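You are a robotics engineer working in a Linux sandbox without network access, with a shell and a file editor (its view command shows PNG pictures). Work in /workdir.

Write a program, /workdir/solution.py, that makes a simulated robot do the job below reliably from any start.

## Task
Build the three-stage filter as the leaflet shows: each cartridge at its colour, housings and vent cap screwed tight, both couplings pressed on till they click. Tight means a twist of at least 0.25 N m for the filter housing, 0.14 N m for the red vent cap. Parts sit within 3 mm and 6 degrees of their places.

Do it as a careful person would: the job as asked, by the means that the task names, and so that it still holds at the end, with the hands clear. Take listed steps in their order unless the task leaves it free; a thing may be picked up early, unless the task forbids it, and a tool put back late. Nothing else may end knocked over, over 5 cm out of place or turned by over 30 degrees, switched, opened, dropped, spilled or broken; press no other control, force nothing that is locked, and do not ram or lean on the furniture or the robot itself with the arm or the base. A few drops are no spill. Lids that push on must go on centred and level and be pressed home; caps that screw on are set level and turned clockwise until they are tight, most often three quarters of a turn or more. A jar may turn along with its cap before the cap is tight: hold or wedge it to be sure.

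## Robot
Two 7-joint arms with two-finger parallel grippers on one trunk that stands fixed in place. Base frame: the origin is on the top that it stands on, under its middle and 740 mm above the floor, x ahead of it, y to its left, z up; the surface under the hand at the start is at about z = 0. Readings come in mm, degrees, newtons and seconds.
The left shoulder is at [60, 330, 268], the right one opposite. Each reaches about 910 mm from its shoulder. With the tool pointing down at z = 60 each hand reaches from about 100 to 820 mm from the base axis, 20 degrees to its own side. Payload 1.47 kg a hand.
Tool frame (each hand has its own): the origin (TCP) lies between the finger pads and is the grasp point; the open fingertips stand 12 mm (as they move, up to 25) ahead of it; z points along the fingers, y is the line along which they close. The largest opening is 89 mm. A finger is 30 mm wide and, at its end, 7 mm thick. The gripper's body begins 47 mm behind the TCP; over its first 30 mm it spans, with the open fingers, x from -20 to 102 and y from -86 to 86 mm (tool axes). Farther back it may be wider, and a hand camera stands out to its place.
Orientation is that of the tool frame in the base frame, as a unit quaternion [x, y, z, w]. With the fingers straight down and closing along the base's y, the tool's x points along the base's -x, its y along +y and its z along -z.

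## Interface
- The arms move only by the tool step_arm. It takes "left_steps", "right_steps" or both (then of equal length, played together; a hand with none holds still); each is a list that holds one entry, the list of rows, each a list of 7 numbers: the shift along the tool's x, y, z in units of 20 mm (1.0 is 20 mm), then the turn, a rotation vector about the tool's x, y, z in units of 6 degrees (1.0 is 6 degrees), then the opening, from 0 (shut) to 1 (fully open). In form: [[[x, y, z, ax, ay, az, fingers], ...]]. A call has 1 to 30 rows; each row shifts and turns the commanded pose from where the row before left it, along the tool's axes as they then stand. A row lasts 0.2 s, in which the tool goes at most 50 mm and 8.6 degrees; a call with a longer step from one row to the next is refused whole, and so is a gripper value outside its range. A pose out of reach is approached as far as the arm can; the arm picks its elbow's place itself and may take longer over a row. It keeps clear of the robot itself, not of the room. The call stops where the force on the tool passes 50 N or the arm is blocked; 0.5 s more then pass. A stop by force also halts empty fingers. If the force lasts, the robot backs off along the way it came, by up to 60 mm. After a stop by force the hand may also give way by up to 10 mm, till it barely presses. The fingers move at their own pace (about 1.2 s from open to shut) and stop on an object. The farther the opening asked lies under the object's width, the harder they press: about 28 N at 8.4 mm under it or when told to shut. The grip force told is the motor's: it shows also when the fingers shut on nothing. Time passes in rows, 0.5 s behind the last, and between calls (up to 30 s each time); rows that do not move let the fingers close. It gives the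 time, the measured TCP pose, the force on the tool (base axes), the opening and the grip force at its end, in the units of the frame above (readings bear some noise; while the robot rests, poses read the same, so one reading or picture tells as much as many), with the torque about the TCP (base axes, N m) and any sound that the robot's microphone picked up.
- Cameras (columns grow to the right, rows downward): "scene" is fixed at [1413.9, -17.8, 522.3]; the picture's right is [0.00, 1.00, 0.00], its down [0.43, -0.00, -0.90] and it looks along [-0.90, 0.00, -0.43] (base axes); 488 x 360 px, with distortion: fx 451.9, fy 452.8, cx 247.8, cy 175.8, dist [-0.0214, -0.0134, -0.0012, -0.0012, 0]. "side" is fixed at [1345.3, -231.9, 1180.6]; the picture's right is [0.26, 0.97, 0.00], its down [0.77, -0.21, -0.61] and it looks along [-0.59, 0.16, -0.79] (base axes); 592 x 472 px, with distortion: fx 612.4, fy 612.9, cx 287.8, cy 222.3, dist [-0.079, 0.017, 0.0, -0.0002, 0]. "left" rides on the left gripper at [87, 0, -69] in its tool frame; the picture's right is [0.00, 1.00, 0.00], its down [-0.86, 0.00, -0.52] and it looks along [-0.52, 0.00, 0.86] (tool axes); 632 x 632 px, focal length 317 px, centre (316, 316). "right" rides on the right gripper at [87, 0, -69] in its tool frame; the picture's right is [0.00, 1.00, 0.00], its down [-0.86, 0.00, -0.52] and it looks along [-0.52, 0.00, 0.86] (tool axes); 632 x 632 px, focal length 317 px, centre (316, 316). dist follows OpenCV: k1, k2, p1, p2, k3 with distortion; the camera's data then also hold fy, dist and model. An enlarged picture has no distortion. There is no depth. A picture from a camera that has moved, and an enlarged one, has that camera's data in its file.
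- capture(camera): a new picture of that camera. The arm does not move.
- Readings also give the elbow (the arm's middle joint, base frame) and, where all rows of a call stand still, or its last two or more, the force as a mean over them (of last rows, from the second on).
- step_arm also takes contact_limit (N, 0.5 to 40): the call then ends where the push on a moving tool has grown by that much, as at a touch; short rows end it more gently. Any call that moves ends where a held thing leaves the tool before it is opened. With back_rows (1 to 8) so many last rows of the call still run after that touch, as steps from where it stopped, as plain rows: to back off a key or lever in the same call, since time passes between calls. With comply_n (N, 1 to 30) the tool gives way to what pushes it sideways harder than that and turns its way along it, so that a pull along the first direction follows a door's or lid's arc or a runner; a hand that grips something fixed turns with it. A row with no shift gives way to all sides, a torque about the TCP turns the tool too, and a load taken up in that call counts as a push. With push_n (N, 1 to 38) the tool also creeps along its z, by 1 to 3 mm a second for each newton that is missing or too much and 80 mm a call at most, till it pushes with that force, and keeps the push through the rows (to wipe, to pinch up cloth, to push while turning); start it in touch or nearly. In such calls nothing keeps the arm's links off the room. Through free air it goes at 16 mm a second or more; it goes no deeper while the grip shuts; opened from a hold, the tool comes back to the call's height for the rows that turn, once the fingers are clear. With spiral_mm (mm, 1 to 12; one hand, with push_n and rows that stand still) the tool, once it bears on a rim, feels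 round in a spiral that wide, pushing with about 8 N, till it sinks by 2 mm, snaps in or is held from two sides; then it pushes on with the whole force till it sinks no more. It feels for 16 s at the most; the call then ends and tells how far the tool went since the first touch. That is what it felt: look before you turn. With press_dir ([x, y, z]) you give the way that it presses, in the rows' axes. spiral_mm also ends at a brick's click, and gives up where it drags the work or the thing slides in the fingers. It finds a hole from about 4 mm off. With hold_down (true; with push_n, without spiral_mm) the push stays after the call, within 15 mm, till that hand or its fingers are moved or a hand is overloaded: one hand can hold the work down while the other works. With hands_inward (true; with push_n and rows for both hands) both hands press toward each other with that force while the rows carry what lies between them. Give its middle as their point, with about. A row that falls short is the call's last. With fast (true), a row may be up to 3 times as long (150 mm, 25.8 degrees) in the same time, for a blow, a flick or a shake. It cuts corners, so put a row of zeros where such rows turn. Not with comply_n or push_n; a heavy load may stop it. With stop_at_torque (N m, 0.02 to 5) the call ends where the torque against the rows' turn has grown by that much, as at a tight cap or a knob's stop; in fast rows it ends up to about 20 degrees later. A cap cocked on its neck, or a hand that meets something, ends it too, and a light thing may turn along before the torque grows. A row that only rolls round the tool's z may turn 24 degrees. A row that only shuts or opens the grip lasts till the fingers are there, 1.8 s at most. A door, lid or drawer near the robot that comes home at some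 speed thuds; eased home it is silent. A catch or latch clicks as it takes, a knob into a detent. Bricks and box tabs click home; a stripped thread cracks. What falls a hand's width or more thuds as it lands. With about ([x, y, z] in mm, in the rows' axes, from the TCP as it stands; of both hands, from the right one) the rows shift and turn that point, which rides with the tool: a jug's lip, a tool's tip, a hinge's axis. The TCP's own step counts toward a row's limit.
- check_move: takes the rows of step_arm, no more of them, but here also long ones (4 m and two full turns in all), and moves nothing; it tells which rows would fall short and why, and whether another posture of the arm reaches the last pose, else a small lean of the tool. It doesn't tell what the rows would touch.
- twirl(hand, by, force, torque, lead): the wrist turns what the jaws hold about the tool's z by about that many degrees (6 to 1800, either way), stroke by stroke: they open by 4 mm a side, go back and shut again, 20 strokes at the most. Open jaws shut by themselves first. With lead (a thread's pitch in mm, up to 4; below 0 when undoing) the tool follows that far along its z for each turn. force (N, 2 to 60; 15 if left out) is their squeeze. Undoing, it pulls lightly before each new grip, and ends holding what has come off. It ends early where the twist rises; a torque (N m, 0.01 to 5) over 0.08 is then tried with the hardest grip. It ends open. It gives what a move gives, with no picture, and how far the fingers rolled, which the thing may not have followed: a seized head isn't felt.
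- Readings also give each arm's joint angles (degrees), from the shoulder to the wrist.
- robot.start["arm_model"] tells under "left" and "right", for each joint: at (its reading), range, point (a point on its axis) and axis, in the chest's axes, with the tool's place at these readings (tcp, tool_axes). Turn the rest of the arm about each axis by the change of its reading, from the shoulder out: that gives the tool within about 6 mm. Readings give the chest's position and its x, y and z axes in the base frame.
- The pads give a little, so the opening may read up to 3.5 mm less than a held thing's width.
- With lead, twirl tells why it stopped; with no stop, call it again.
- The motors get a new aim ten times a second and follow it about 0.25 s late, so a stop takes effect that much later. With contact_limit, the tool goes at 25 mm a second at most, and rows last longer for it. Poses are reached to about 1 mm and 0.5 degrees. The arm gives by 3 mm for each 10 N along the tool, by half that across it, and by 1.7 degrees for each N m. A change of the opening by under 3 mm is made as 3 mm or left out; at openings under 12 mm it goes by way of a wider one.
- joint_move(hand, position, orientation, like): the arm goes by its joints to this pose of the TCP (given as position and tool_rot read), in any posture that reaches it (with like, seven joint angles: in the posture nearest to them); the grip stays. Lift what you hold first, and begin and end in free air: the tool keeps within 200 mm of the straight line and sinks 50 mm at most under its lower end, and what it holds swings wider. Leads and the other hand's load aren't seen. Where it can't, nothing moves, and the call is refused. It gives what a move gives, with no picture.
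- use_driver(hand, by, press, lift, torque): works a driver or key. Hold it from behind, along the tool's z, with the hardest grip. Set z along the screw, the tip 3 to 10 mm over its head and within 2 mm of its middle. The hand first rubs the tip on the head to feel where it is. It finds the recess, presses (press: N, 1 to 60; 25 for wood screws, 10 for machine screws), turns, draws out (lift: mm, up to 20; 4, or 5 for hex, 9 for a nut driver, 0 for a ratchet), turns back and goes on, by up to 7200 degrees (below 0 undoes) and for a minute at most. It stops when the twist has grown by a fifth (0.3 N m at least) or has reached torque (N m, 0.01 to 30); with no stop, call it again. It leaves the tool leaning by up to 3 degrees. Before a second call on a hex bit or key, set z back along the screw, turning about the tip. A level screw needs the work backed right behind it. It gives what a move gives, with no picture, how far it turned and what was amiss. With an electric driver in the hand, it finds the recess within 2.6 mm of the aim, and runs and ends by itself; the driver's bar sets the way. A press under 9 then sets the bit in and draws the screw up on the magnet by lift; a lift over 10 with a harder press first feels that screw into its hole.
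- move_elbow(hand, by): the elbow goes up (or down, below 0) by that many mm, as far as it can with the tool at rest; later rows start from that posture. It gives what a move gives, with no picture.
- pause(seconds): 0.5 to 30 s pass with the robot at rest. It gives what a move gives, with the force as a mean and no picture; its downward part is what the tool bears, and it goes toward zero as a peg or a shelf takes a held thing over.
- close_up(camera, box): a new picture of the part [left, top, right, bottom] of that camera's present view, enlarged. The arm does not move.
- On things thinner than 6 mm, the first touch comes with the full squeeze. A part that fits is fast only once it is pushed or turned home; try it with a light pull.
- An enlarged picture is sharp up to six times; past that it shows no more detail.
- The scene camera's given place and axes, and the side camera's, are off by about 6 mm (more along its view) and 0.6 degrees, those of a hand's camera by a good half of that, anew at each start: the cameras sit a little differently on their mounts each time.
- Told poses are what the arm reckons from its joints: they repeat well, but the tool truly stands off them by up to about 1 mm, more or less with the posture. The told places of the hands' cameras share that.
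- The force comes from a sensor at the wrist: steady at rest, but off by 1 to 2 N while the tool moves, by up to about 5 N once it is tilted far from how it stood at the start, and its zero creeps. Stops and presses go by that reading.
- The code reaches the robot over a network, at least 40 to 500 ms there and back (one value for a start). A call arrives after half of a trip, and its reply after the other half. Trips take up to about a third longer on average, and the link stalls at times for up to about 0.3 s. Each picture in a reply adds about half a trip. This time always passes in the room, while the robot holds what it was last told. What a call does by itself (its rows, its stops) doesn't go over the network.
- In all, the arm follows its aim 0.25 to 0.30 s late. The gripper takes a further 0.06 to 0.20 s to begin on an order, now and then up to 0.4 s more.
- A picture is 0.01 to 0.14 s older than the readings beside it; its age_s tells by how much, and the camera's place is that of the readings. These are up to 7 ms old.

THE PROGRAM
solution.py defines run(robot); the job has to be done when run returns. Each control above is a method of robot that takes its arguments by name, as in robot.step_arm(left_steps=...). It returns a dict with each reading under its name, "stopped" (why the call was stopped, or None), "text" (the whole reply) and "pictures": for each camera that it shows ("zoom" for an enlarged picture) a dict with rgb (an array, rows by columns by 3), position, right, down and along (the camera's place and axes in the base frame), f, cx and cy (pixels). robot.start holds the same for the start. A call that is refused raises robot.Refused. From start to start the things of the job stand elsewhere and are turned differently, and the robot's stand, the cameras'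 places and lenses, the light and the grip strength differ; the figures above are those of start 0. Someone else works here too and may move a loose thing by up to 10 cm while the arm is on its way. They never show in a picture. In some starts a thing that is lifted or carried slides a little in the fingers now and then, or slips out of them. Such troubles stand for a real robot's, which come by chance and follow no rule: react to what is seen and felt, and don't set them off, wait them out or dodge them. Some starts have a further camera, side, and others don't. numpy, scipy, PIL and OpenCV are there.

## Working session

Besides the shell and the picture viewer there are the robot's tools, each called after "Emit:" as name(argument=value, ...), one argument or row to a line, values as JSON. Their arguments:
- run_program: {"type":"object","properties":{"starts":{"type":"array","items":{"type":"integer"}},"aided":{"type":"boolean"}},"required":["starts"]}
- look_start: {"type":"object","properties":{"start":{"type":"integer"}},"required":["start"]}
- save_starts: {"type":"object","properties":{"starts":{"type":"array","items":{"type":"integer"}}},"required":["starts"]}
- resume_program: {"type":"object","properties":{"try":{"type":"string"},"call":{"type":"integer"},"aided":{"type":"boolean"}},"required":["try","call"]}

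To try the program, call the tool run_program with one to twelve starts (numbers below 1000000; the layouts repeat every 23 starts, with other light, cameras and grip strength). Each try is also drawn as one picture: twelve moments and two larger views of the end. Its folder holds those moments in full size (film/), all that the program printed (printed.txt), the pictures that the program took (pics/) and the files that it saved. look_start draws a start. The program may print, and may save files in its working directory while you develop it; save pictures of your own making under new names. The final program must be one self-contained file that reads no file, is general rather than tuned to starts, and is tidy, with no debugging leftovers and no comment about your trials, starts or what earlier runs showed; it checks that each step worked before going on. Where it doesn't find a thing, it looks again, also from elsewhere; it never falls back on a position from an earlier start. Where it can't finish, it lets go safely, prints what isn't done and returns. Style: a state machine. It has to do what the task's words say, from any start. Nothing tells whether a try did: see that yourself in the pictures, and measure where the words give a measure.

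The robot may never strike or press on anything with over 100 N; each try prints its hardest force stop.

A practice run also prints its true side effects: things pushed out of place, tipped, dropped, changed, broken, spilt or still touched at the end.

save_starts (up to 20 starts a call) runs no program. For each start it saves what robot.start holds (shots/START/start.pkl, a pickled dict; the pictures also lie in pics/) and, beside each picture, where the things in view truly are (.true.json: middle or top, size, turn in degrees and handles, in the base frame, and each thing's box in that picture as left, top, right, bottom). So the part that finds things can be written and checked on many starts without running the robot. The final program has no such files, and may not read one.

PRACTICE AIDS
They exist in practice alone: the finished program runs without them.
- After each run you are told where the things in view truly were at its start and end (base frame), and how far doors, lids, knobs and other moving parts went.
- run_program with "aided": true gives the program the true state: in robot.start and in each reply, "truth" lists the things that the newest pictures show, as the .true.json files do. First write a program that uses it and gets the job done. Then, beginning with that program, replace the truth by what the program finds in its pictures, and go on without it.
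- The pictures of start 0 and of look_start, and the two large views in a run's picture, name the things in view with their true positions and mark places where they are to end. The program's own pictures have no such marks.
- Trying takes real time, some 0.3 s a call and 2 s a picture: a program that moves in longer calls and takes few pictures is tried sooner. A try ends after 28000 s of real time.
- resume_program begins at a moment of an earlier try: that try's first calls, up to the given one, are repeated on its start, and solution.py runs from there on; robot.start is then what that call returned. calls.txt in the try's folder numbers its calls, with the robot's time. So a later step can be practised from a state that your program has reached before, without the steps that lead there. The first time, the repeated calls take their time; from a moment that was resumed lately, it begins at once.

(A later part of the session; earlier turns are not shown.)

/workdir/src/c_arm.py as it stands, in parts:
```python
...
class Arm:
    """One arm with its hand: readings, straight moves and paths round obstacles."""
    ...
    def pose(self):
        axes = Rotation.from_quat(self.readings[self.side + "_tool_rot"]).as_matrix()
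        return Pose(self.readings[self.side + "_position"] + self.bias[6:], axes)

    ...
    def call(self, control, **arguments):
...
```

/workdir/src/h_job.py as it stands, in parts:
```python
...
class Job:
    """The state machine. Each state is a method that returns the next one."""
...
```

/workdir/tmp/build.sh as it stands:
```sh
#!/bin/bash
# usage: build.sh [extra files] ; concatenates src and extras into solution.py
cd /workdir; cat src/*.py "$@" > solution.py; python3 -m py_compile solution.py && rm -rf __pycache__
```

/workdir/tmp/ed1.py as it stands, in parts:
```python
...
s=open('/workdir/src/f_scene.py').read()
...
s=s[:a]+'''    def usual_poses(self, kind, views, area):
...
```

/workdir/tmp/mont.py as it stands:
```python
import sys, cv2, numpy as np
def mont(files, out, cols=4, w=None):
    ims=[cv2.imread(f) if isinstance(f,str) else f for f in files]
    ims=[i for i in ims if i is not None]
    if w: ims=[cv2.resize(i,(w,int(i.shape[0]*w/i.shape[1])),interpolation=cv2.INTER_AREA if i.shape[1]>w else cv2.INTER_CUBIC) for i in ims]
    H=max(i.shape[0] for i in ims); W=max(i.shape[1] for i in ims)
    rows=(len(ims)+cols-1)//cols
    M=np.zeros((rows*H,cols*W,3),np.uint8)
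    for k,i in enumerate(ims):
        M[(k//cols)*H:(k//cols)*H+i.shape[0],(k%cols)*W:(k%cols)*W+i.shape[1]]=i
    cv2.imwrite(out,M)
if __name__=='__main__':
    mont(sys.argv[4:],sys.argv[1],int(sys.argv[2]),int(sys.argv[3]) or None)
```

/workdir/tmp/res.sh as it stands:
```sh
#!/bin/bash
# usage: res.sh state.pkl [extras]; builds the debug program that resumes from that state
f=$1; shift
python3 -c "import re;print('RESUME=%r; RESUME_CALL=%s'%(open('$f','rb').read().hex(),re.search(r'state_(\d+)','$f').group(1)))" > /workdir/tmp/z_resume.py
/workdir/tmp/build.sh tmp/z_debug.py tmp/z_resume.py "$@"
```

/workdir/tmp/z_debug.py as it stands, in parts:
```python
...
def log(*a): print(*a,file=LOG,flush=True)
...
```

```bash
cd /workdir && grep -v "joint_move" runs/060_start72/log.txt | cut -c1-150
```

```text
choose call 534 t=1246 cpu=1 wall=861 
roll_closer call 534 t=1246 cpu=5 wall=865 housing
    #541 step_arm left [910.7 202.5 130.2] F [1.2 1.7 0.6] o 45.5  
    #543 step_arm left [910.7 202.5 130.2] F [1.1 1.7 0.8] o 45.5  
    #544 step_arm left [909.9 202.9  93.7] F [1.2 1.7 0.3] o 45.5  
    #545 step_arm left [910.2 203.3  86.1] F [1.4 1.7 0.8] o 45.5  
    #546 step_arm left [910.3 202.3  80. ] F [1.4 1.7 1.7] o 45.5 stopped in row 13 (left hand): the force on the tool changed by as much as was asked
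    #547 step_arm left [862.3 211.8  71.8] F [1.4 2.  0.9] o 45.5  
    #548 step_arm left [862.7 212.5 121.8] F [1.2 1.9 0.5] o 45.5  
choose call 548 t=1282 cpu=6 wall=889 
inspect call 548 t=1282 cpu=6 wall=889 housing
  001_inspect housing ok=True sc=0.65 at [862.6 125.8  28.5] tilt 90.0 moved [0. 0. 0.] 0.0 err [-0.4 -1.2  0.5] ttilt 90
  uneven 0.230 at 50 deg
choose call 563 t=1305 cpu=7 wall=907 
roll_closer call 563 t=1305 cpu=11 wall=911 housing
    #568 step_arm left [892.3 202.5 133.6] F [0.7 2.1 0.6] o 45.5  
    #569 step_arm left [891.6 202.1  97.6] F [0.6 2.  0.9] o 45.5  
    #570 step_arm left [891.9 202.1  90. ] F [0.7 2.1 0.9] o 45.5  
    #571 step_arm left [891.9 202.   83.5] F [0.7 1.7 1.5] o 45.5 stopped in row 12 (left hand): the force on the tool changed by as much as was asked
    #572 step_arm left [844.6 214.8  73.9] F [0.9 1.8 1. ] o 45.5  
    #573 step_arm left [844.8 214.2 124.3] F [0.8 2.  0.8] o 45.5  
choose call 573 t=1335 cpu=12 wall=930 
inspect call 573 t=1335 cpu=12 wall=930 housing
  002_inspect housing ok=True sc=0.65 at [841.3 131.7  28.5] tilt 90.0 moved [0. 0. 0.] 0.0 err [ 0.3 -1.3  0.5] ttilt 90
  uneven 0.235 at 51 deg
choose call 587 t=1358 cpu=13 wall=948 
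roll_closer call 587 t=1358 cpu=17 wall=952 housing
    #596 step_arm left [823.2  52.9 131.3] F [0.1 2.2 0.8] o 45.5  
    #597 step_arm left [823.   52.5  95.1] F [0.2 2.4 0.8] o 45.5  
    #598 step_arm left [822.9  52.7  86.8] F [0.1 2.2 1.1] o 45.5  
    #599 step_arm left [823.1  52.8  79.4] F [0.5 2.4 2. ] o 45.5 stopped in row 15 (left hand): the force on the tool changed by as much as was asked
    #600 step_arm left [775.3  66.3  79.4] F [-0.2  1.8  3.3] o 45.5  
    #601 step_arm left [775.4  65.7 128.5] F [0.2 2.4 0.6] o 45.5  
choose call 601 t=1394 cpu=18 wall=979 
inspect call 601 t=1394 cpu=18 wall=979 housing
  003_inspect housing ok=True sc=0.65 at [837.6 132.8  28.5] tilt 90.0 moved [-0.2  0.1  0. ] 0.1 err [-0.4 -1.2 -0.5] ttilt 90
  uneven 0.239 at 51 deg
choose call 615 t=1418 cpu=20 wall=996 
roll_closer call 615 t=1418 cpu=24 wall=1000 housing
    #618 step_arm right [827.7  50.4 130.9] F [0.  0.6 0.8] o 45.5  
    #620 step_arm right [827.7  50.4 130.9] F [-0.3  0.7  0.8] o 45.5  
    #621 step_arm right [828.   50.1  95.2] F [-0.4  0.7  1. ] o 45.5  
    #622 step_arm right [828.4  50.1  87.3] F [-0.2  0.5  0.8] o 45.5  
    #623 step_arm right [827.9  50.3  80.2] F [-0.5  0.4  1.7] o 45.5 stopped in row 14 (right hand): the force on the tool changed by as much as was 
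    #624 step_arm right [780.4  64.1  78.8] F [-0.5  0.7  3.2] o 45.8  
    #625 step_arm right [780.2  64.6 128.3] F [-0.3  0.7  0.8] o 45.5  
choose call 625 t=1448 cpu=25 wall=1021 
inspect call 625 t=1448 cpu=25 wall=1021 housing
    #628 step_arm right [726.2  52.5 137.6] F [-1.3  0.   0.3] o 88.9  
  004_inspect housing ok=True sc=0.65 at [842.5 132.   28.5] tilt 90.0 moved [-0.  0.  0.] 0.1 err [ 0.5 -1.  -0.5] ttilt 90
  uneven 0.237 at 51 deg
choose call 638 t=1465 cpu=26 wall=1035 
roll_closer call 638 t=1465 cpu=30 wall=1040 housing
    #646 step_arm left [823.8  52.6 131.2] F [0.1 2.7 1.1] o 45.5  
    #647 step_arm left [823.7  52.1  95.2] F [0.3 2.8 1.2] o 45.5  
    #648 step_arm left [823.7  52.3  87.3] F [0.1 2.9 1.1] o 45.5  
    #649 step_arm left [823.6  52.3  76.2] F [0.4 2.9 1.1] o 45.5  
    #650 step_arm left [824.   52.3 125.5] F [0.4 2.9 1.1] o 45.5  
choose call 650 t=1495 cpu=31 wall=1059 
withdraw call 650 t=1495 cpu=31 wall=1059 housing
finish call 654 t=1502 cpu=31 wall=1064 housing
END 654
```

```bash
cd /workdir && cat > tmp/z_exp.py <<'E'

_g=Arm.glide
def glide(s,goal,pace=20.0,slides=3,**o):
    r=_g(s,goal,pace,slides,**o)
    if DBG['state']=='roll_closer':
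        for k in range(2 if 'push_n' in o or DBG.get('after') else 1):
            c=s.call('close_up',camera='scene',box=[300,170,420,260]); x=max([x for x in DBG['truth'] if 'housing' in x['name']],key=lambda x:x['centre'][0]); log('   TRUE',x['centre'],{k:v for k,v in x.items() if k in('tilt','yaw','turn')},s.pose.axes[:,2].round(2).tolist(),s.pose.axes[:,1].round(2).tolist())
            DBG['n']+=1; cv2.imwrite(f"e_{DBG['n']:02d}.jpg",c['pictures']['zoom']['rgb'][...,::-1])
        DBG['after']='push_n' in o
    return r
Arm.glide=glide
_i=Job.inspect
Job.inspect=lambda s:None
E
tmp/res.sh runs/060_start72/state_587.pkl tmp/z_exp.py
```

```text
(no output)
```

Emit:
resume_program(
  try="060_start72",
  call=587,
  aided=true,
)

```text
start 72: the program ran to its end; ended at 1399 s after 24 calls; force stops 0; side effects: none; picture: runs/061_start72/film.png
truly, at the start (base frame, mm): red seal ring middle [455.0, -114.0, 21.0], turned -4.0 degrees; white sediment cartridge middle [213.0, -120.0, 42.0], turned 8.0 degrees; red seal ring middle [540.0, -119.0, 21.0], turned -4.0 degrees; black carbon cartridge middle [343.0, -222.0, 42.0], turned -57.0 degrees; red seal ring middle [624.0, -124.0, 21.0], turned -4.0 degrees; orange ceramic cartridge middle [179.0, -246.0, 42.0], turned -153.0 degrees; filter housing middle [888.0, 122.0, 29.0], turned 88.0 degrees; filter housing middle [855.0, -180.0, 29.0], turned 21.0 degrees; filter housing middle [813.0, -45.0, 29.0], turned -111.0 degrees; blue hose coupling middle [280.0, -83.0, 13.0], turned -75.0 degrees; green hose coupling middle [120.0, -59.0, 13.0], turned -12.0 degrees; red vent cap middle [700.0, -214.0, 10.0], turned -36.0 degrees; filter leaflet middle [539.0, 170.0, 133.0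], turned 7.0 degrees; seal board middle [540.0, -119.0, 11.0], turned -4.0 degrees
truly, at the end (base frame, mm): red seal ring middle [411.0, -10.0, 37.0], turned -43.0 degrees; white sediment cartridge middle [409.0, -10.0, 93.0], turned 5.0 degrees; red seal ring middle [501.0, -10.0, 37.0], turned -48.0 degrees; black carbon cartridge middle [499.0, -10.0, 93.0], turned -59.0 degrees; red seal ring middle [590.0, -10.0, 37.0], turned -94.0 degrees; orange ceramic cartridge middle [589.0, -10.0, 93.0], turned 132.0 degrees; filter housing middle [830.0, 136.0, 29.0], turned 164.0 degrees; filter housing middle [500.0, -10.0, 96.0], turned -72.0 degrees; filter housing middle [410.0, -10.0, 96.0], turned -93.0 degrees; blue hose coupling middle [280.0, -83.0, 13.0], turned -75.0 degrees; green hose coupling middle [120.0, -59.0, 13.0], turned -12.0 degrees; red vent cap middle [657.0, 10.0, 56.0], turned 60.0 degrees; filter leaflet middle [539.0, 170.0, 133.0], turned 7.0 degrees; seal board middle [540.0, -119.0, 11.0], turned -3.0 degrees
```

```bash
cd /workdir && grep -v "joint_move" runs/061_start72/log.txt | cut -c1-120; python3 tmp/mont.py tmp/m.png 4 400 runs/061_start72/e_*.jpg
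```

```text
choose call 589 t=1358 cpu=1 wall=75 
roll_closer call 589 t=1358 cpu=5 wall=80 housing
    #598 step_arm left [822.9  53.  131.4] F [0.2 2.3 0.8] o 45.5  
   TRUE [841.0, 133.0, 28.0] {'yaw': 164.0, 'tilt': 90} [0.74, -0.19, -0.65] [-0.25, -0.97, 0.0]
    #600 step_arm left [823.2  52.5  95.1] F [0.1 2.3 0.7] o 45.5  
   TRUE [841.0, 133.0, 28.0] {'yaw': 164.0, 'tilt': 90} [0.74, -0.19, -0.65] [-0.25, -0.97, 0.0]
    #602 step_arm left [823.3  52.3  86.6] F [0.2 2.4 0.6] o 45.5  
   TRUE [841.0, 133.0, 28.0] {'yaw': 164.0, 'tilt': 90} [0.74, -0.19, -0.65] [-0.25, -0.97, 0.0]
    #604 step_arm left [823.3  52.5  79.3] F [-0.1  2.2  2. ] o 45.5 stopped in row 14 (left hand): the force on the too
   TRUE [841.0, 133.0, 28.0] {'yaw': 164.0, 'tilt': 90} [0.74, -0.19, -0.65] [-0.25, -0.97, -0.0]
    #606 step_arm left [774.7  66.2  79.8] F [-0.1  2.   3.5] o 45.5  
   TRUE [816.0, 140.0, 28.0] {'yaw': 164.0, 'tilt': 90} [0.74, -0.19, -0.64] [-0.25, -0.97, -0.0]
   TRUE [816.0, 140.0, 28.0] {'yaw': 164.0, 'tilt': 90} [0.74, -0.19, -0.64] [-0.25, -0.97, -0.0]
    #609 step_arm left [774.9  66.5 128.8] F [0.3 2.4 1. ] o 45.5  
   TRUE [830.0, 136.0, 29.0] {'yaw': 164.0, 'tilt': 90} [0.74, -0.19, -0.64] [-0.25, -0.97, 0.0]
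   TRUE [830.0, 136.0, 29.0] {'yaw': 164.0, 'tilt': 90} [0.74, -0.19, -0.64] [-0.25, -0.97, 0.0]
choose call 611 t=1398 cpu=5 wall=109 
END 611
```

View /workdir/tmp/m.png

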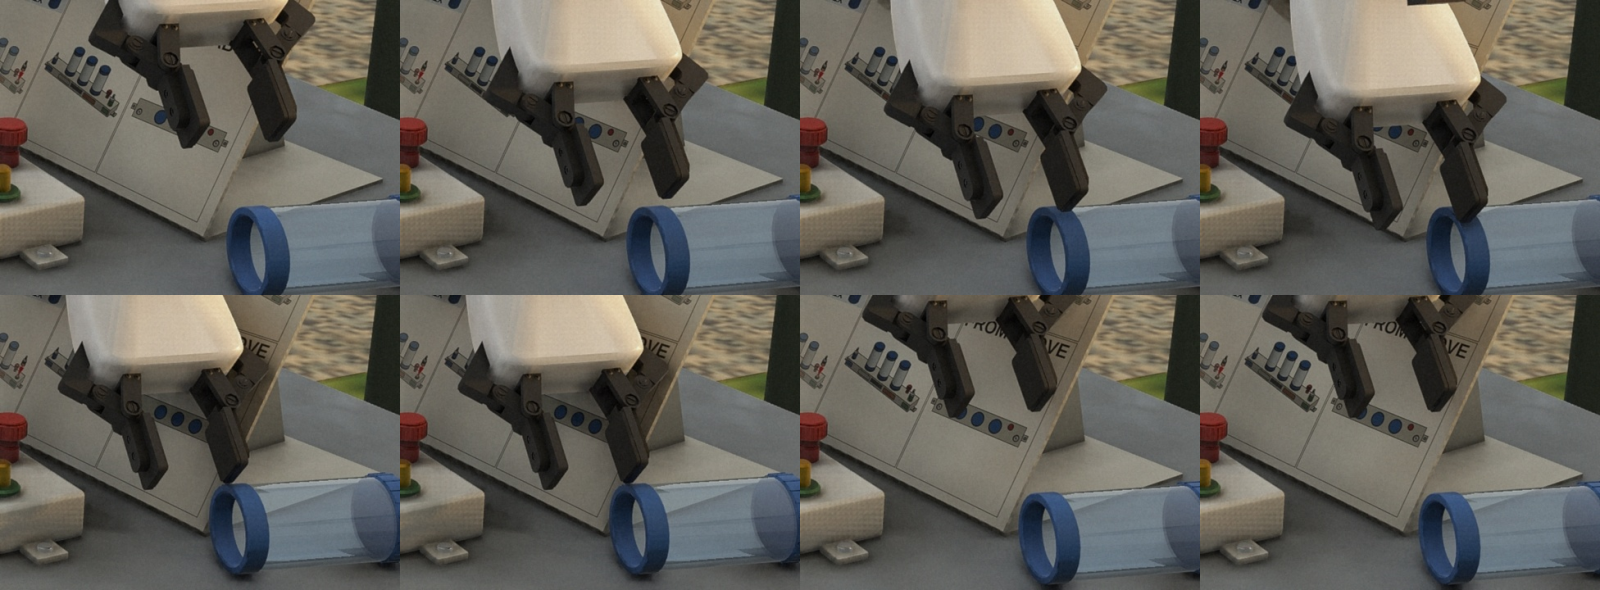

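```bash
cd /workdir; ls src tmp | head -100; wc -l src/*; cat src/h_job.py
```

```text
src:
a_geometry.py
b_robot.py
c_arm.py
d_vision.py
e_things.py
f_scene.py
g_plan.py
h_job.py

tmp:
ML.pkl
MP.pkl
a.txt
b.txt
ba.py
ba0.json
ba2.py
build.sh
c1.png
cols.py
data.py
dev.py
dg.py
e1.py
e2.py
e3.py
e4.py
ed.py
ed1.py
ed2.py
ed3.py
ev.py
hx.py
kin.py
kin_test.py
l3.py
lg.sh
lib0.py
m.png
m1.png
m2.png
mem.py
mk.sh
mont.py
o.png
p1.py
p2.py
p71.pkl
plans.png
plans.py
q1.py
q2.py
res.sh
rg.py
ringx.py
scene0.pkl
scene1.pkl
scene10.pkl
scene11.pkl
scene12.pkl
scene13.pkl
scene14.pkl
scene15.pkl
scene16.pkl
scene17.pkl
scene18.pkl
scene19.pkl
scene2.pkl
scene20.pkl
scene21.pkl
scene22.pkl
scene3.pkl
scene4.pkl
scene5.pkl
scene6.pkl
scene7.pkl
scene8.pkl
scene9.pkl
show.sh
sl.py
sl2.py
src_bak_051
src_bak_055
src_bak_057
st.sh
t1.py
t10.py
t11.py
t12.py
t13.py
t14.py
t15.py
t16.py
t17.py
t18.py
t19.py
t2.py
t20.py
t21.py
  192 src/a_geometry.py
  170 src/b_robot.py
  267 src/c_arm.py
  258 src/d_vision.py
  179 src/e_things.py
  118 src/f_scene.py
  317 src/g_plan.py
  551 src/h_job.py
 2052 total
# ---------------------------------------------------------------- the job

SURVEY = [((300, 190, 590), (90, 170, 0)), ((470, 230, 590), (450, 200, 0)),
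          ((640, 230, 540), (800, 180, 0)), ((420, 500, 560), (430, 430, 0))]
UNKNOWN = box(WORLD, [230, -900, 0], [1200, 900, 290])
CLUTTER = box(WORLD, [-300, -900, 0], [1200, 900, 62])
MOST_SETBACKS = 4


class Job:
    """The state machine. Each state is a method that returns the next one."""

    def __init__(self, robot):
        readings = dict(robot.start)
        self.arms = [Arm(robot, side, readings) for side in ("left", "right")]
        self.scene = Scene()
        self.planner = Planner(self.scene, self.arms)
        self.views, self.is_calibrated, self.board_leeway, self.setbacks = [], False, BOARD_SHIFT, 0
        self.part = self.seat = self.transfer = self.stop = self.in_hand = None

    def run(self):
        state = self.raise_arms
        while state:
            try:
                state = state()
            except Setback as setback:
                print(f"{state.__name__}: {setback}")
                needs_other_reach = isinstance(setback, Refusal) and self.setbacks < MOST_SETBACKS
                self.setbacks += 0.25 if needs_other_reach else 1
                if not needs_other_reach:
                    state = self.recover if self.setbacks < MOST_SETBACKS + 4 else self.finish
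                elif state == self.fetch:
                    state = self.choose

    # ---- shared moves

    def obstacles(self):
        """What a travelling arm keeps away from: also the layer in which loose things may have been moved."""
        solids = self.scene.solids(self.part if self.in_hand else None)
        return solids + [CLUTTER if self.scene.leaflet.pose else UNKNOWN]

    def start(self, reach, what):
        """Takes an arm to the first pose of a reach, with the other arm out of its way."""
        if not reach:
            raise Setback(f"no arm can {what}")
        self.arm = arm = reach.arm
        other = self.planner.other(arm)
        work = np.array(list(itertools.accumulate(
            reach.poses[1:], lambda joints, pose: arm.linkage.follow(joints, pose)[0], initial=reach.posture)))
        parking = self.planner.parking(other, np.linspace(arm.joints, reach.posture, 6), work)
        try:
            if parking is not None:
                other.travel(parking, self.obstacles() + arm.linkage.solids(arm.joints))
            parked = other.linkage.solids(other.joints)
            if arm.gaps(work, hand_balls(reach.opening), parked).min() < 0:
                raise Refusal(f"the {other.side} arm is in the way")
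            arm.travel(reach.posture, self.obstacles() + parked)
            if not self.in_hand and abs(arm.opening - reach.opening) > 2:
                arm.jaws(reach.opening)
            if reach.poses[1:]:
                arm.try_out(reach.poses[1:])
        except Refusal:
            arm.refused.append(reach.poses[0])
            raise
        return arm

    def find_again(self, views, errors, guesses=()):
        """Corrects the part's pose; if it isn't there any more, it counts as missing."""
        if not self.scene.measure(self.part, views, errors, (8, 4, 2, 1.2), guesses):
            self.part.put(None)
            raise Setback(f"the {self.part.kind.name} is gone")

    def come_down(self, pose, gap=8.0):
        """Lowers the hand to a pose, feeling for what shouldn't be there."""
        arm = self.arm
        arm.go(Pose(pose.at + UP * (arm.aim.at[2] - pose.at[2]), pose.axes), 10.0)
        arm.settle(pose.shifted(UP * gap), 5.0, contact_limit=6)
        arm.go(pose, 2.0, contact_limit=6)

    def take(self, low, high):
        """Shuts the fingers on the part and lifts it."""
        arm, part = self.arm, self.part
        arm.jaws(0)
        if not low < arm.opening < high:
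            raise Setback(f"the fingers didn't get the {part.kind.name}")
        self.in_hand, part.seat, part.is_inspected = arm.pose.inverse().then(part.pose), None, False
        balls = part.kind.balls()
        arm.load = np.c_[self.in_hand.place(balls[:, :3]), balls[:, 3]]
        arm.rise(HOVER, 8.0)

    def measure_in_hand(self):
        """Corrects the held part's pose if it has slid or turned between the fingers."""
        arm, part = self.arm, self.part
        view = arm.look(arm.pose.place(self.in_hand.at), part.kind.height + 2 * part.kind.radius + 40)
        part.put(arm.pose.then(self.in_hand))
        to_base = np.kron(np.eye(2), arm.pose.axes.T)
        if part.kind is RING:
            self.scene.measure(part, [view], np.diag([2, 1.5, 2, 6, 6, 0.1]) @ to_base, (8, 4, 2, 1.2))
        else:
            along = [np.r_[5 * part.pose.axes[:, 2], 0, 0, 0]]
            in_plane = (np.diag([3, 0, 3, 0, 5, 0]) @ to_base)[::2]
            self.scene.measure_slide(part, view, [along, in_plane[:2], in_plane])
        self.in_hand = arm.pose.inverse().then(part.pose)

    def carrying_to(self, goal, in_hand):
        """The tool's pose, near its present one, that puts the axis of a pose in the hand on a goal's."""
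        now = self.arm.pose.then(in_hand)
        swing = turn_onto(now.axes[:, 2], goal.axes[:, 2])
        return self.arm.pose.turned(swing, now.at).shifted(goal.at - now.at)

    def let_go(self, opening, height):
        arm = self.arm
        self.part.put(arm.pose.then(self.in_hand))
        arm.jaws(opening)
        self.in_hand, arm.load = None, np.zeros((0, 4))
        arm.rise(height)

    # ---- states that get to know the scene

    def raise_arms(self):
        for arm in self.arms:
            arm.rise(max(330 - arm.pose.at[2], 0))
            out = level(arm.pose.at - arm.linkage.shoulder)
            arm.go(Pose(level(arm.linkage.shoulder) + unit(out) * min(length(out), 450) + UP * 420, arm.pose.axes))
        return self.survey

    def survey(self):
        self.views = []
        for arm in self.arms:
            mirror = np.array([1, np.sign(arm.linkage.shoulder[1]), 1])
            for eye, target in SURVEY:
                options = [(0.0, [viewing(eye * mirror, target * mirror, -90)])]
                reach = self.planner.either_arm(options, hand_balls(FULL_OPENING), self.obstacles(), FULL_OPENING, [arm])
                if reach:
                    self.views.append(self.start(reach, "survey the table").look())
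        scene = self.scene
        if not self.is_calibrated:
            scene.find(scene.manifold, self.views)
            if not scene.manifold.pose:
                raise Setback("the manifold isn't to be seen")
            self.fit_manifold(MANIFOLD.figures, [10, 6, 4])
        for thing in scene.things[1:]:
            if not thing.seat:
                thing.put(None)
                thing.is_inspected = False
        scene.find_missing(self.views)
        if not scene.leaflet.pose:
            raise Setback("the leaflet isn't to be seen")
        return self.look_further if self.is_calibrated else self.calibrate

    def fit_manifold(self, figures, reaches):
        """Corrects the manifold's pose and the arms' biases, so that all views agree."""
        manifold = self.scene.manifold
        self.scene.screen(self.views, manifold)
        manifold.put(adjust(figures, manifold.pose, self.views, freedom(shift=10, spin=2), reaches,
                            [arm.bias for arm in self.arms]))

    def calibrate(self):
        scene = self.scene
        for arm, spot in itertools.product(self.arms, NIPPLES.values()):
            target, views = scene.manifold.pose.place([*spot, 45]), []
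            for distance in (230, 170):
                reach = self.planner.viewpoint(target, distance, scene.manifold, views, [arm])
                if reach:
                    views.append(self.start(reach, "look at the manifold").look(target, 160))
            self.views += views
        self.fit_manifold(MANIFOLD.figures, [8, 5])
        self.fit_manifold(FITTINGS, [3, 2, 1.2, 0.8])
        self.is_calibrated = True
        for thing in scene.things[1:]:
            if thing.pose and not scene.measure(thing, self.views, freedom(shift=6, spin=3), (8, 4)):
                thing.put(None)
        scene.find_missing(self.views)
        return self.look_further

    def look_further(self):
        """Looks over the table from other places as long as a thing is missing."""
        known = np.array([thing.pose.at for thing in self.scene.things if thing.pose])
        low, high = known.min(0), known.max(0)
        for target in grid(np.linspace(low[0], high[0], 4), np.linspace(low[1], high[1], 3), [20.0]):
            if not self.scene.missing():
                break
            reach = self.planner.viewpoint(target, 380)
            if reach:
                self.views.append(self.start(reach, "look further").look())
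                self.scene.find_missing(self.views[-2:])
        if self.scene.missing():
            raise Setback("not found: " + ", ".join(thing.kind.name for thing in self.scene.missing()))
        self.views = []
        return self.choose

    def inspect(self):
        """Finds out from close by how the part rests."""
        part, scene, views = self.part, self.scene, []
        target = part.pose.at
        for _ in range(2):
            reach = self.planner.viewpoint(target, 240, part, views)
            views.append(self.start(reach, f"look at the {part.kind.name}").look(target, 300))
        scene.find(part, views, box(Pose(level(target), np.eye(3)), [-130, -130, 0], [130, 130, 0]))
        if not part.pose:
            raise Setback(f"the {part.kind.name} is gone")
        self.find_again(views, freedom(shift=3, spin=5))
        if part.kind is HOUSING or part.kind in CARTRIDGES.values():
            self.tell_ends_apart(views)
        part.is_inspected = True
        return self.choose

    def tell_ends_apart(self, views):
        """Turns round the pose of a part whose outline is alike at both ends, unless its upper end is the plain one."""
        part, kind = self.part, self.part.kind
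        if is_lying(part.pose):
            reach = self.planner.viewpoint(part.pose.at, 230, part, slant=42, axis=part.pose.axes[:, 2])
            views = views + [self.start(reach, f"look at the {kind.name}'s end").look(part.pose.at, 200)]
            self.scene.screen(views, part)
        side = np.sign(part.pose.local(views[-1].camera().at)[2])
        end = part.pose.backed(-side * kind.height / 2)
        if (unevenness(views[-1], end, 0.7 * kind.radius) > 0.08) == (side > 0):
            part.put(Pose(part.pose.at, part.pose.axes * [1, -1, -1]))
        self.find_again(views, freedom(shift=2, spin=3))

    # ---- states that build

    def open_seats(self):
        """The seats of the first step that isn't done."""
        done = [part.seat for part in self.scene.parts if part.is_home]
        steps = ([seat for seat in step if seat not in done] for step in ASSEMBLY)
        return next(filter(None, steps), [])

    def choose(self):
        seats, scene = self.open_seats(), self.scene
        if not seats or self.setbacks > MOST_SETBACKS:
            return self.withdraw
        if scene.missing() or not self.is_calibrated:
            return self.survey
        for self.part in scene.parts:
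            if self.part.seat and not self.part.is_home:
                return self.fasten
        pairs = [(part, seat) for seat in seats for part in scene.parts if part.kind is seat.kind and not part.seat]
        if seats[0].kind is RING:
            if self.board_leeway > 8 and any(self.planner.span(ring.pose.at) < 150 for ring in scene.rings_on_pegs()):
                return self.pull_board
            self.part, self.seat = min(pairs, key=lambda pair: scene.is_flat_on_peg(pair[0]))
            if scene.is_flat_on_peg(self.part):
                return self.tip_ring
            return self.fetch_ring if self.part.is_inspected else self.inspect
        for self.part, _ in pairs:
            if not self.part.is_inspected:
                return self.inspect
        plan = self.planner.past_leaflet(self.planner.next_transfer, pairs)
        if not plan:
            return self.roll_closer
        self.part, self.seat, self.transfer = plan
        return self.fetch

    def roll_closer(self):
        part = self.part
        part.is_inspected = False
        reach = is_lying(part.pose) and self.planner.past_leaflet(self.planner.rolling, part)
        arm = self.start(reach, f"reach the {part.kind.name}")
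        touch, end = reach.poses[-2:]
        self.come_down(touch.shifted(6 * UP))
        if arm.glide(touch.shifted(-5 * UP), 0.7, contact_limit=1.5):
            stroke = end.at - touch.at
            down = np.cross(stroke, np.cross(stroke, UP))
            arm.glide(arm.aim.shifted(stroke), 2.0, push_n=4, press_dir=(unit(down) @ touch.axes).tolist())
            part.put(part.pose.shifted(level(stroke) / 2))
        arm.aim = arm.pose
        arm.rise(50, 4.0)
        self.setbacks += 1
        return self.choose

    def fetch(self):
        part, hold, pick = self.part, self.transfer.hold, self.transfer.pick
        arm = self.start(pick, f"take the {part.kind.name}")
        planned = Pose(part.pose.at, pick.poses[-1].axes @ hold.tool.axes.T)
        part.put(planned)
        view = arm.look(planned.at, part.kind.height + 100)
        if not self.scene.measure(part, [view], freedom(shift=3, spin=5)) and self.setbacks < 2:
            raise Setback(f"the {part.kind.name} isn't where it was")
        self.come_down(part.pose.then(planned.inverse().then(pick.poses[-1])))
        self.take(hold.width - 5, hold.width + 3)
        self.stop = self.transfer.stop
        return self.set_aside if self.stop else self.set_on_seat

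    def hold_now(self):
        return Hold(self.in_hand.inverse(), self.arm.opening, 0)

    def set_aside(self):
        part, stop = self.part, self.stop
        reach = self.planner.place(self.arm, part, spins(stop), self.hold_now(), HOVER)
        arm = self.start(reach, f"put the {part.kind.name} down")
        self.measure_in_hand()
        tool = self.carrying_to(stop, self.in_hand)
        arm.go(tool.shifted(UP * 20), 8.0, contact_limit=5)
        arm.glide(tool.shifted(-5 * UP), 0.7, contact_limit=1.5)
        self.let_go(reach.opening + 4, HOVER)
        part.put(stop)
        return self.choose

    def set_on_seat(self):
        part, seat = self.part, self.seat
        reach = self.planner.mounting(self.arm, part, seat, self.hold_now())
        arm = self.start(reach, f"mount the {part.kind.name}")
        self.measure_in_hand()
        resting = self.carrying_to(self.scene.seat_pose(seat, seat.rests), self.in_hand)
        height = seat.meets - seat.rests
        arm.go(resting.shifted(UP * (height + 30)), 8.0)
        arm.settle(resting.shifted(UP * (height + 14)), 4.0, contact_limit=4)
        zero, arm.has_clicked = arm.force, False
        for _ in range(3):
            arm.glide(Pose(level(arm.aim.at) + UP * (resting.at[2] - 5), resting.axes), 1.2, contact_limit=3)
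            if arm.pose.at[2] > resting.at[2] + min(height / 3, 3):
                arm.feel_in(8)
            if arm.pose.at[2] < resting.at[2] + 10:
                break
            arm.rise(3, 3.0)
        else:
            raise Setback(f"the {part.kind.name} doesn't go onto its seat")
        arm.press(12 if part.kind in COUPLINGS.values() else 3, zero)
        arm.ease_off(zero)
        self.let_go(reach.opening, height + 40)
        part.seat = seat
        return self.check if arm.has_clicked else self.fasten

    def pull_board(self):
        """Makes room for the hand between the rings and an arm's pedestal."""
        self.part = board = self.scene.board
        rings, planned = self.scene.rings_on_pegs(), board.pose
        reach = self.planner.pulling(board, rings, self.board_leeway)
        arm = self.start(reach, "pull the board")
        self.find_again([arm.look()], freedom(shift=3, spin=1))
        grip, end = (board.pose.then(planned.inverse().then(pose)) for pose in reach.poses[-2:])
        self.come_down(grip)
        arm.jaws(0)
        arm.rise(1.5)
        arm.glide(end.shifted(1.5 * UP), 2.0, contact_limit=6)
        shift = level(arm.pose.at - grip.at)
        self.board_leeway -= max(length(shift), 6)
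        for thing in (board, *rings):
            thing.put(thing.pose.shifted(shift))
        arm.jaws(reach.opening)
        arm.rise(HOVER)
        return self.choose

    def tip_ring(self):
        ring = self.part
        reach = self.planner.tip(ring)
        arm = self.start(reach, "tip a ring up")
        planned = ring.pose.at
        self.find_again([arm.look(planned, 140)], freedom(shift=4))
        pinch, rolled, leaning = (pose.shifted(ring.pose.at - planned) for pose in reach.poses[-4:-1])
        self.come_down(pinch, 12.0)
        arm.jaws(52)
        arm.go(rolled, 2.5)
        arm.go(leaning, 2.0)
        arm.jaws(64)
        arm.rise(HOVER, 8.0)
        toward = unit(level(leaning.at - rolled.at))
        ring.put(Pose(ring.pose.at + 11 * toward, turn(np.cross(UP, toward), RING_LEAN)))
        return self.fetch_ring

    def fetch_ring(self):
        ring = self.part
        reach = self.planner.pick_ring(ring)
        arm = self.start(reach, "take the ring")
        planned = reach.poses[-1]
        out = unit(level(planned.at - ring.pose.at))
        peg = min(self.scene.peg_poses(), key=lambda pose: length(pose.at - ring.pose.at))
        self.find_again([arm.look(ring.pose.at, 140)], freedom(shift=4, lift=0.7, lean=6), [peg])
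        if self.scene.is_flat_on_peg(ring):
            raise Setback("the ring doesn't lean on its peg")
        wall = ring_wall(ring.pose, out)
        tool = Pose(level(wall) + UP * planned.at[2], planned.axes)
        self.come_down(tool, 14.0)
        for _ in range(2):
            arm.glide(Pose(wall + UP * (fingertip(12) - 7.5), tool.axes), 0.25, contact_limit=0.8)
            if arm.pose.at[2] < tool.at[2] - 2:
                break
        self.take(4, 16)
        return self.set_ring

    def set_ring(self):
        ring, seat, arm = self.part, self.seat, self.arm
        self.measure_in_hand()
        reach = self.planner.mounting_ring(arm, ring, seat, leaning_out(self.in_hand.inverse()))
        self.start(reach, "mount the ring")
        self.measure_in_hand()
        goal = self.scene.seat_pose(seat, BOSS_TOP + 2.5)
        tool = self.carrying_to(goal, leaning_out(self.in_hand.inverse()).inverse())
        outward = unit(level(tool.at - goal.at))
        arm.go(tool.shifted(UP * 40), 8.0)
        arm.settle(tool.shifted(UP * 26), 4.0)
        for offset in (0.3, 1.1, 1.9):
            arm.go(Pose(level(tool.at) + offset * outward + UP * (arm.aim.at[2] + 2), tool.axes))
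            arm.glide(tool.shifted(offset * outward - 4 * UP), 0.8, contact_limit=1.5)
            if arm.pose.at[2] < tool.at[2] + 5:
                break
        self.let_go(reach.opening, HOVER)
        ring.seat = seat
        return self.check

    def fasten(self):
        kind = self.part.kind
        if kind is RING:
            return self.press_ring
        if kind in (CAP, HOUSING):
            return self.screw_tight
        return self.press_coupling if kind in COUPLINGS.values() else self.check

    def press_ring(self):
        ring, seat = self.part, self.part.seat
        yaws = bearing(ring.pose.axes[:, 2]) + np.array([0, 180, 30, 210, -30, 150])
        reach = self.planner.over_seat(ring, seat.ends + 2, 50, 50, yaws=yaws)
        arm = self.start(reach, "press the ring down")
        tool = reach.poses[-1]
        self.come_down(tool.shifted(UP * 18))
        arm.glide(tool.shifted(-0.5 * UP), 1.0, contact_limit=12)
        arm.rise(HOVER)
        return self.check

    def screw_tight(self):
        part, seat = self.part, self.part.seat
        width = 2 * part.kind.radius
        depth, squeeze, torque, lead = (13, 15, 0.2, 1) if part.kind is CAP else (22, 20, 0.4, 3)
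        tips = seat.rests + part.kind.height / 2 - depth
        reach = self.planner.over_seat(part, tips, width, width + 14, [-25, -50, -75, -25, 25, 50, 75])
        arm = self.start(reach, f"screw the {part.kind.name} on")
        self.come_down(reach.poses[-8])
        for _ in range(6):
            reply = arm.call("twirl", hand=arm.side, by=360, force=squeeze, torque=torque, lead=lead)
            if reply["stopped"]:
                break
        arm.aim = arm.pose
        arm.jaws(width + 14)
        arm.rise(HOVER)
        if "rose to the torque" not in (reply["stopped"] or ""):
            raise Setback(f"the {part.kind.name} didn't get tight")
        return self.check

    def press_coupling(self):
        """Starts the coupling upright, held by its sleeve; then, held crosswise by its collar, presses it home."""
        part, seat = self.part, self.part.seat
        reach = self.planner.over_seat(part, seat.ends - 17, 25, 38, [30, 60, 90])
        arm = self.start(reach, f"press the {part.kind.name} on")
        proud = np.clip(part.pose.at[2] - seat.ends, 3, seat.rests - seat.ends)
        by_sleeve = reach.poses[-4].shifted(UP * proud)
        self.come_down(by_sleeve)
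        arm.has_clicked = False
        sunk = self.push(12)
        if not arm.has_clicked:
            by_collar = reach.poses[-1].shifted(UP * (proud - sunk + 18.5))
            arm.go(Pose(by_collar.at, by_sleeve.axes), 5.0)
            arm.settle(by_collar, 10.0)
            self.push(38)
        if arm.has_clicked:
            part.put(self.scene.seat_pose(seat, seat.ends))
            part.is_home, self.setbacks = True, 0
        arm.rise(HOVER)
        return self.choose if part.is_home else self.check

    def push(self, force):
        """Grips, pushes down until there is a click or that force, eases off and lets go. Returns the way made."""
        arm = self.arm
        zero, opening = arm.force, arm.asked
        arm.jaws(0)
        if arm.is_empty:
            raise Setback(f"the fingers didn't get the {self.part.kind.name}")
        sunk = arm.press(force, zero)
        arm.ease_off(zero)
        arm.jaws(opening)
        return sunk

    def check(self):
        """Looks whether the part is home on its seat; in doubt, from a second side as well."""
        part, seat, views = self.part, self.part.seat, []
        home, resting = (self.scene.seat_pose(seat, height) for height in (seat.ends, seat.rests))
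        errors = freedom(shift=1.5, lift=5, lean=10) if part.kind is RING else freedom(shift=0.3, lift=8, lean=0.5)
        while len(views) < 2 and not part.is_home:
            part.put(home)
            reach = self.planner.viewpoint(home.at, 200, part, views, slant=30 if part.kind is RING else 45)
            views.append(self.start(reach, f"look at the {part.kind.name}").look(home.at, part.kind.height + 100))
            is_there = self.scene.measure(part, views, errors, (6, 3, 2, 1.2), [resting])
            miss = part.pose.at - home.at
            part.is_home = is_there and max(miss[2], length(miss[:2])) < 2.2 and angle(part.pose.axes[:, 2], UP) < 5.5
        if not is_there:
            part.seat = None
            part.put(None)
            raise Setback(f"the {part.kind.name} isn't on its seat")
        self.setbacks = 0 if part.is_home else self.setbacks + 1
        if part.is_home:
            part.put(home)
        return self.choose

    # ---- states that go on after a setback, or end the job

    def recover(self):
        """Gets the hand off whatever it met. A part that has slipped out is looked for anew."""
        arm, part = self.arm, self.part
        arm.aim, is_lost = arm.pose, self.in_hand and arm.is_empty
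        if self.in_hand:
            part.put(arm.pose.then(self.in_hand))
        if part in self.scene.parts and not part.seat:
            part.is_inspected = False
            self.scene.stray_kinds.add(part.kind)
        if is_lost:
            self.in_hand, arm.load = None, np.zeros((0, 4))
            if length(level(part.pose.at - self.scene.seat_pose(self.seat, 0).at)) < 15:
                part.seat = self.seat
            else:
                part.put(None)
        if not self.in_hand and arm.asked < arm.opening + 2:
            arm.jaws(arm.opening + 10)
        arm.glide(arm.aim.shifted(UP * np.clip(240 - arm.pose.at[2], 20, HOVER)), 5.0, contact_limit=15)
        if not self.in_hand:
            return self.check if part and part.seat and not part.is_home else self.choose
        if self.setbacks > MOST_SETBACKS + 1:
            return self.let_down
        return self.set_ring if part.kind is RING else self.put_back

    def put_back(self):
        for spot in self.planner.free_spots(self.part):
            for self.stop in self.planner.stops(self.arm, self.part, spot, self.hold_now()):
                return self.set_aside
        return self.let_down

    def let_down(self):
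        """Sets down what the hand holds on whatever lies under it."""
        arm = self.arm
        arm.glide(arm.pose.shifted(-arm.pose.at[2] * UP), 1.5, contact_limit=2)
        self.let_go(arm.opening + 10, HOVER)
        return self.choose

    def withdraw(self):
        """Takes the hands clear of the work."""
        for arm in self.arms:
            other = self.planner.other(arm)
            posture = min(self.planner.folded(arm), key=lambda joints: abs(joints[0]), default=arm.joints)
            arm.travel(posture, self.obstacles() + other.linkage.solids(other.joints))
        return self.finish

    def finish(self):
        done = [part.seat for part in self.scene.parts if part.is_home]
        for seat in itertools.chain(*ASSEMBLY):
            if seat not in done:
                print(f"not done: the {seat.kind.name} at {seat.spot} on the manifold")
        return None


def run(robot):
    Job(robot).run()
```

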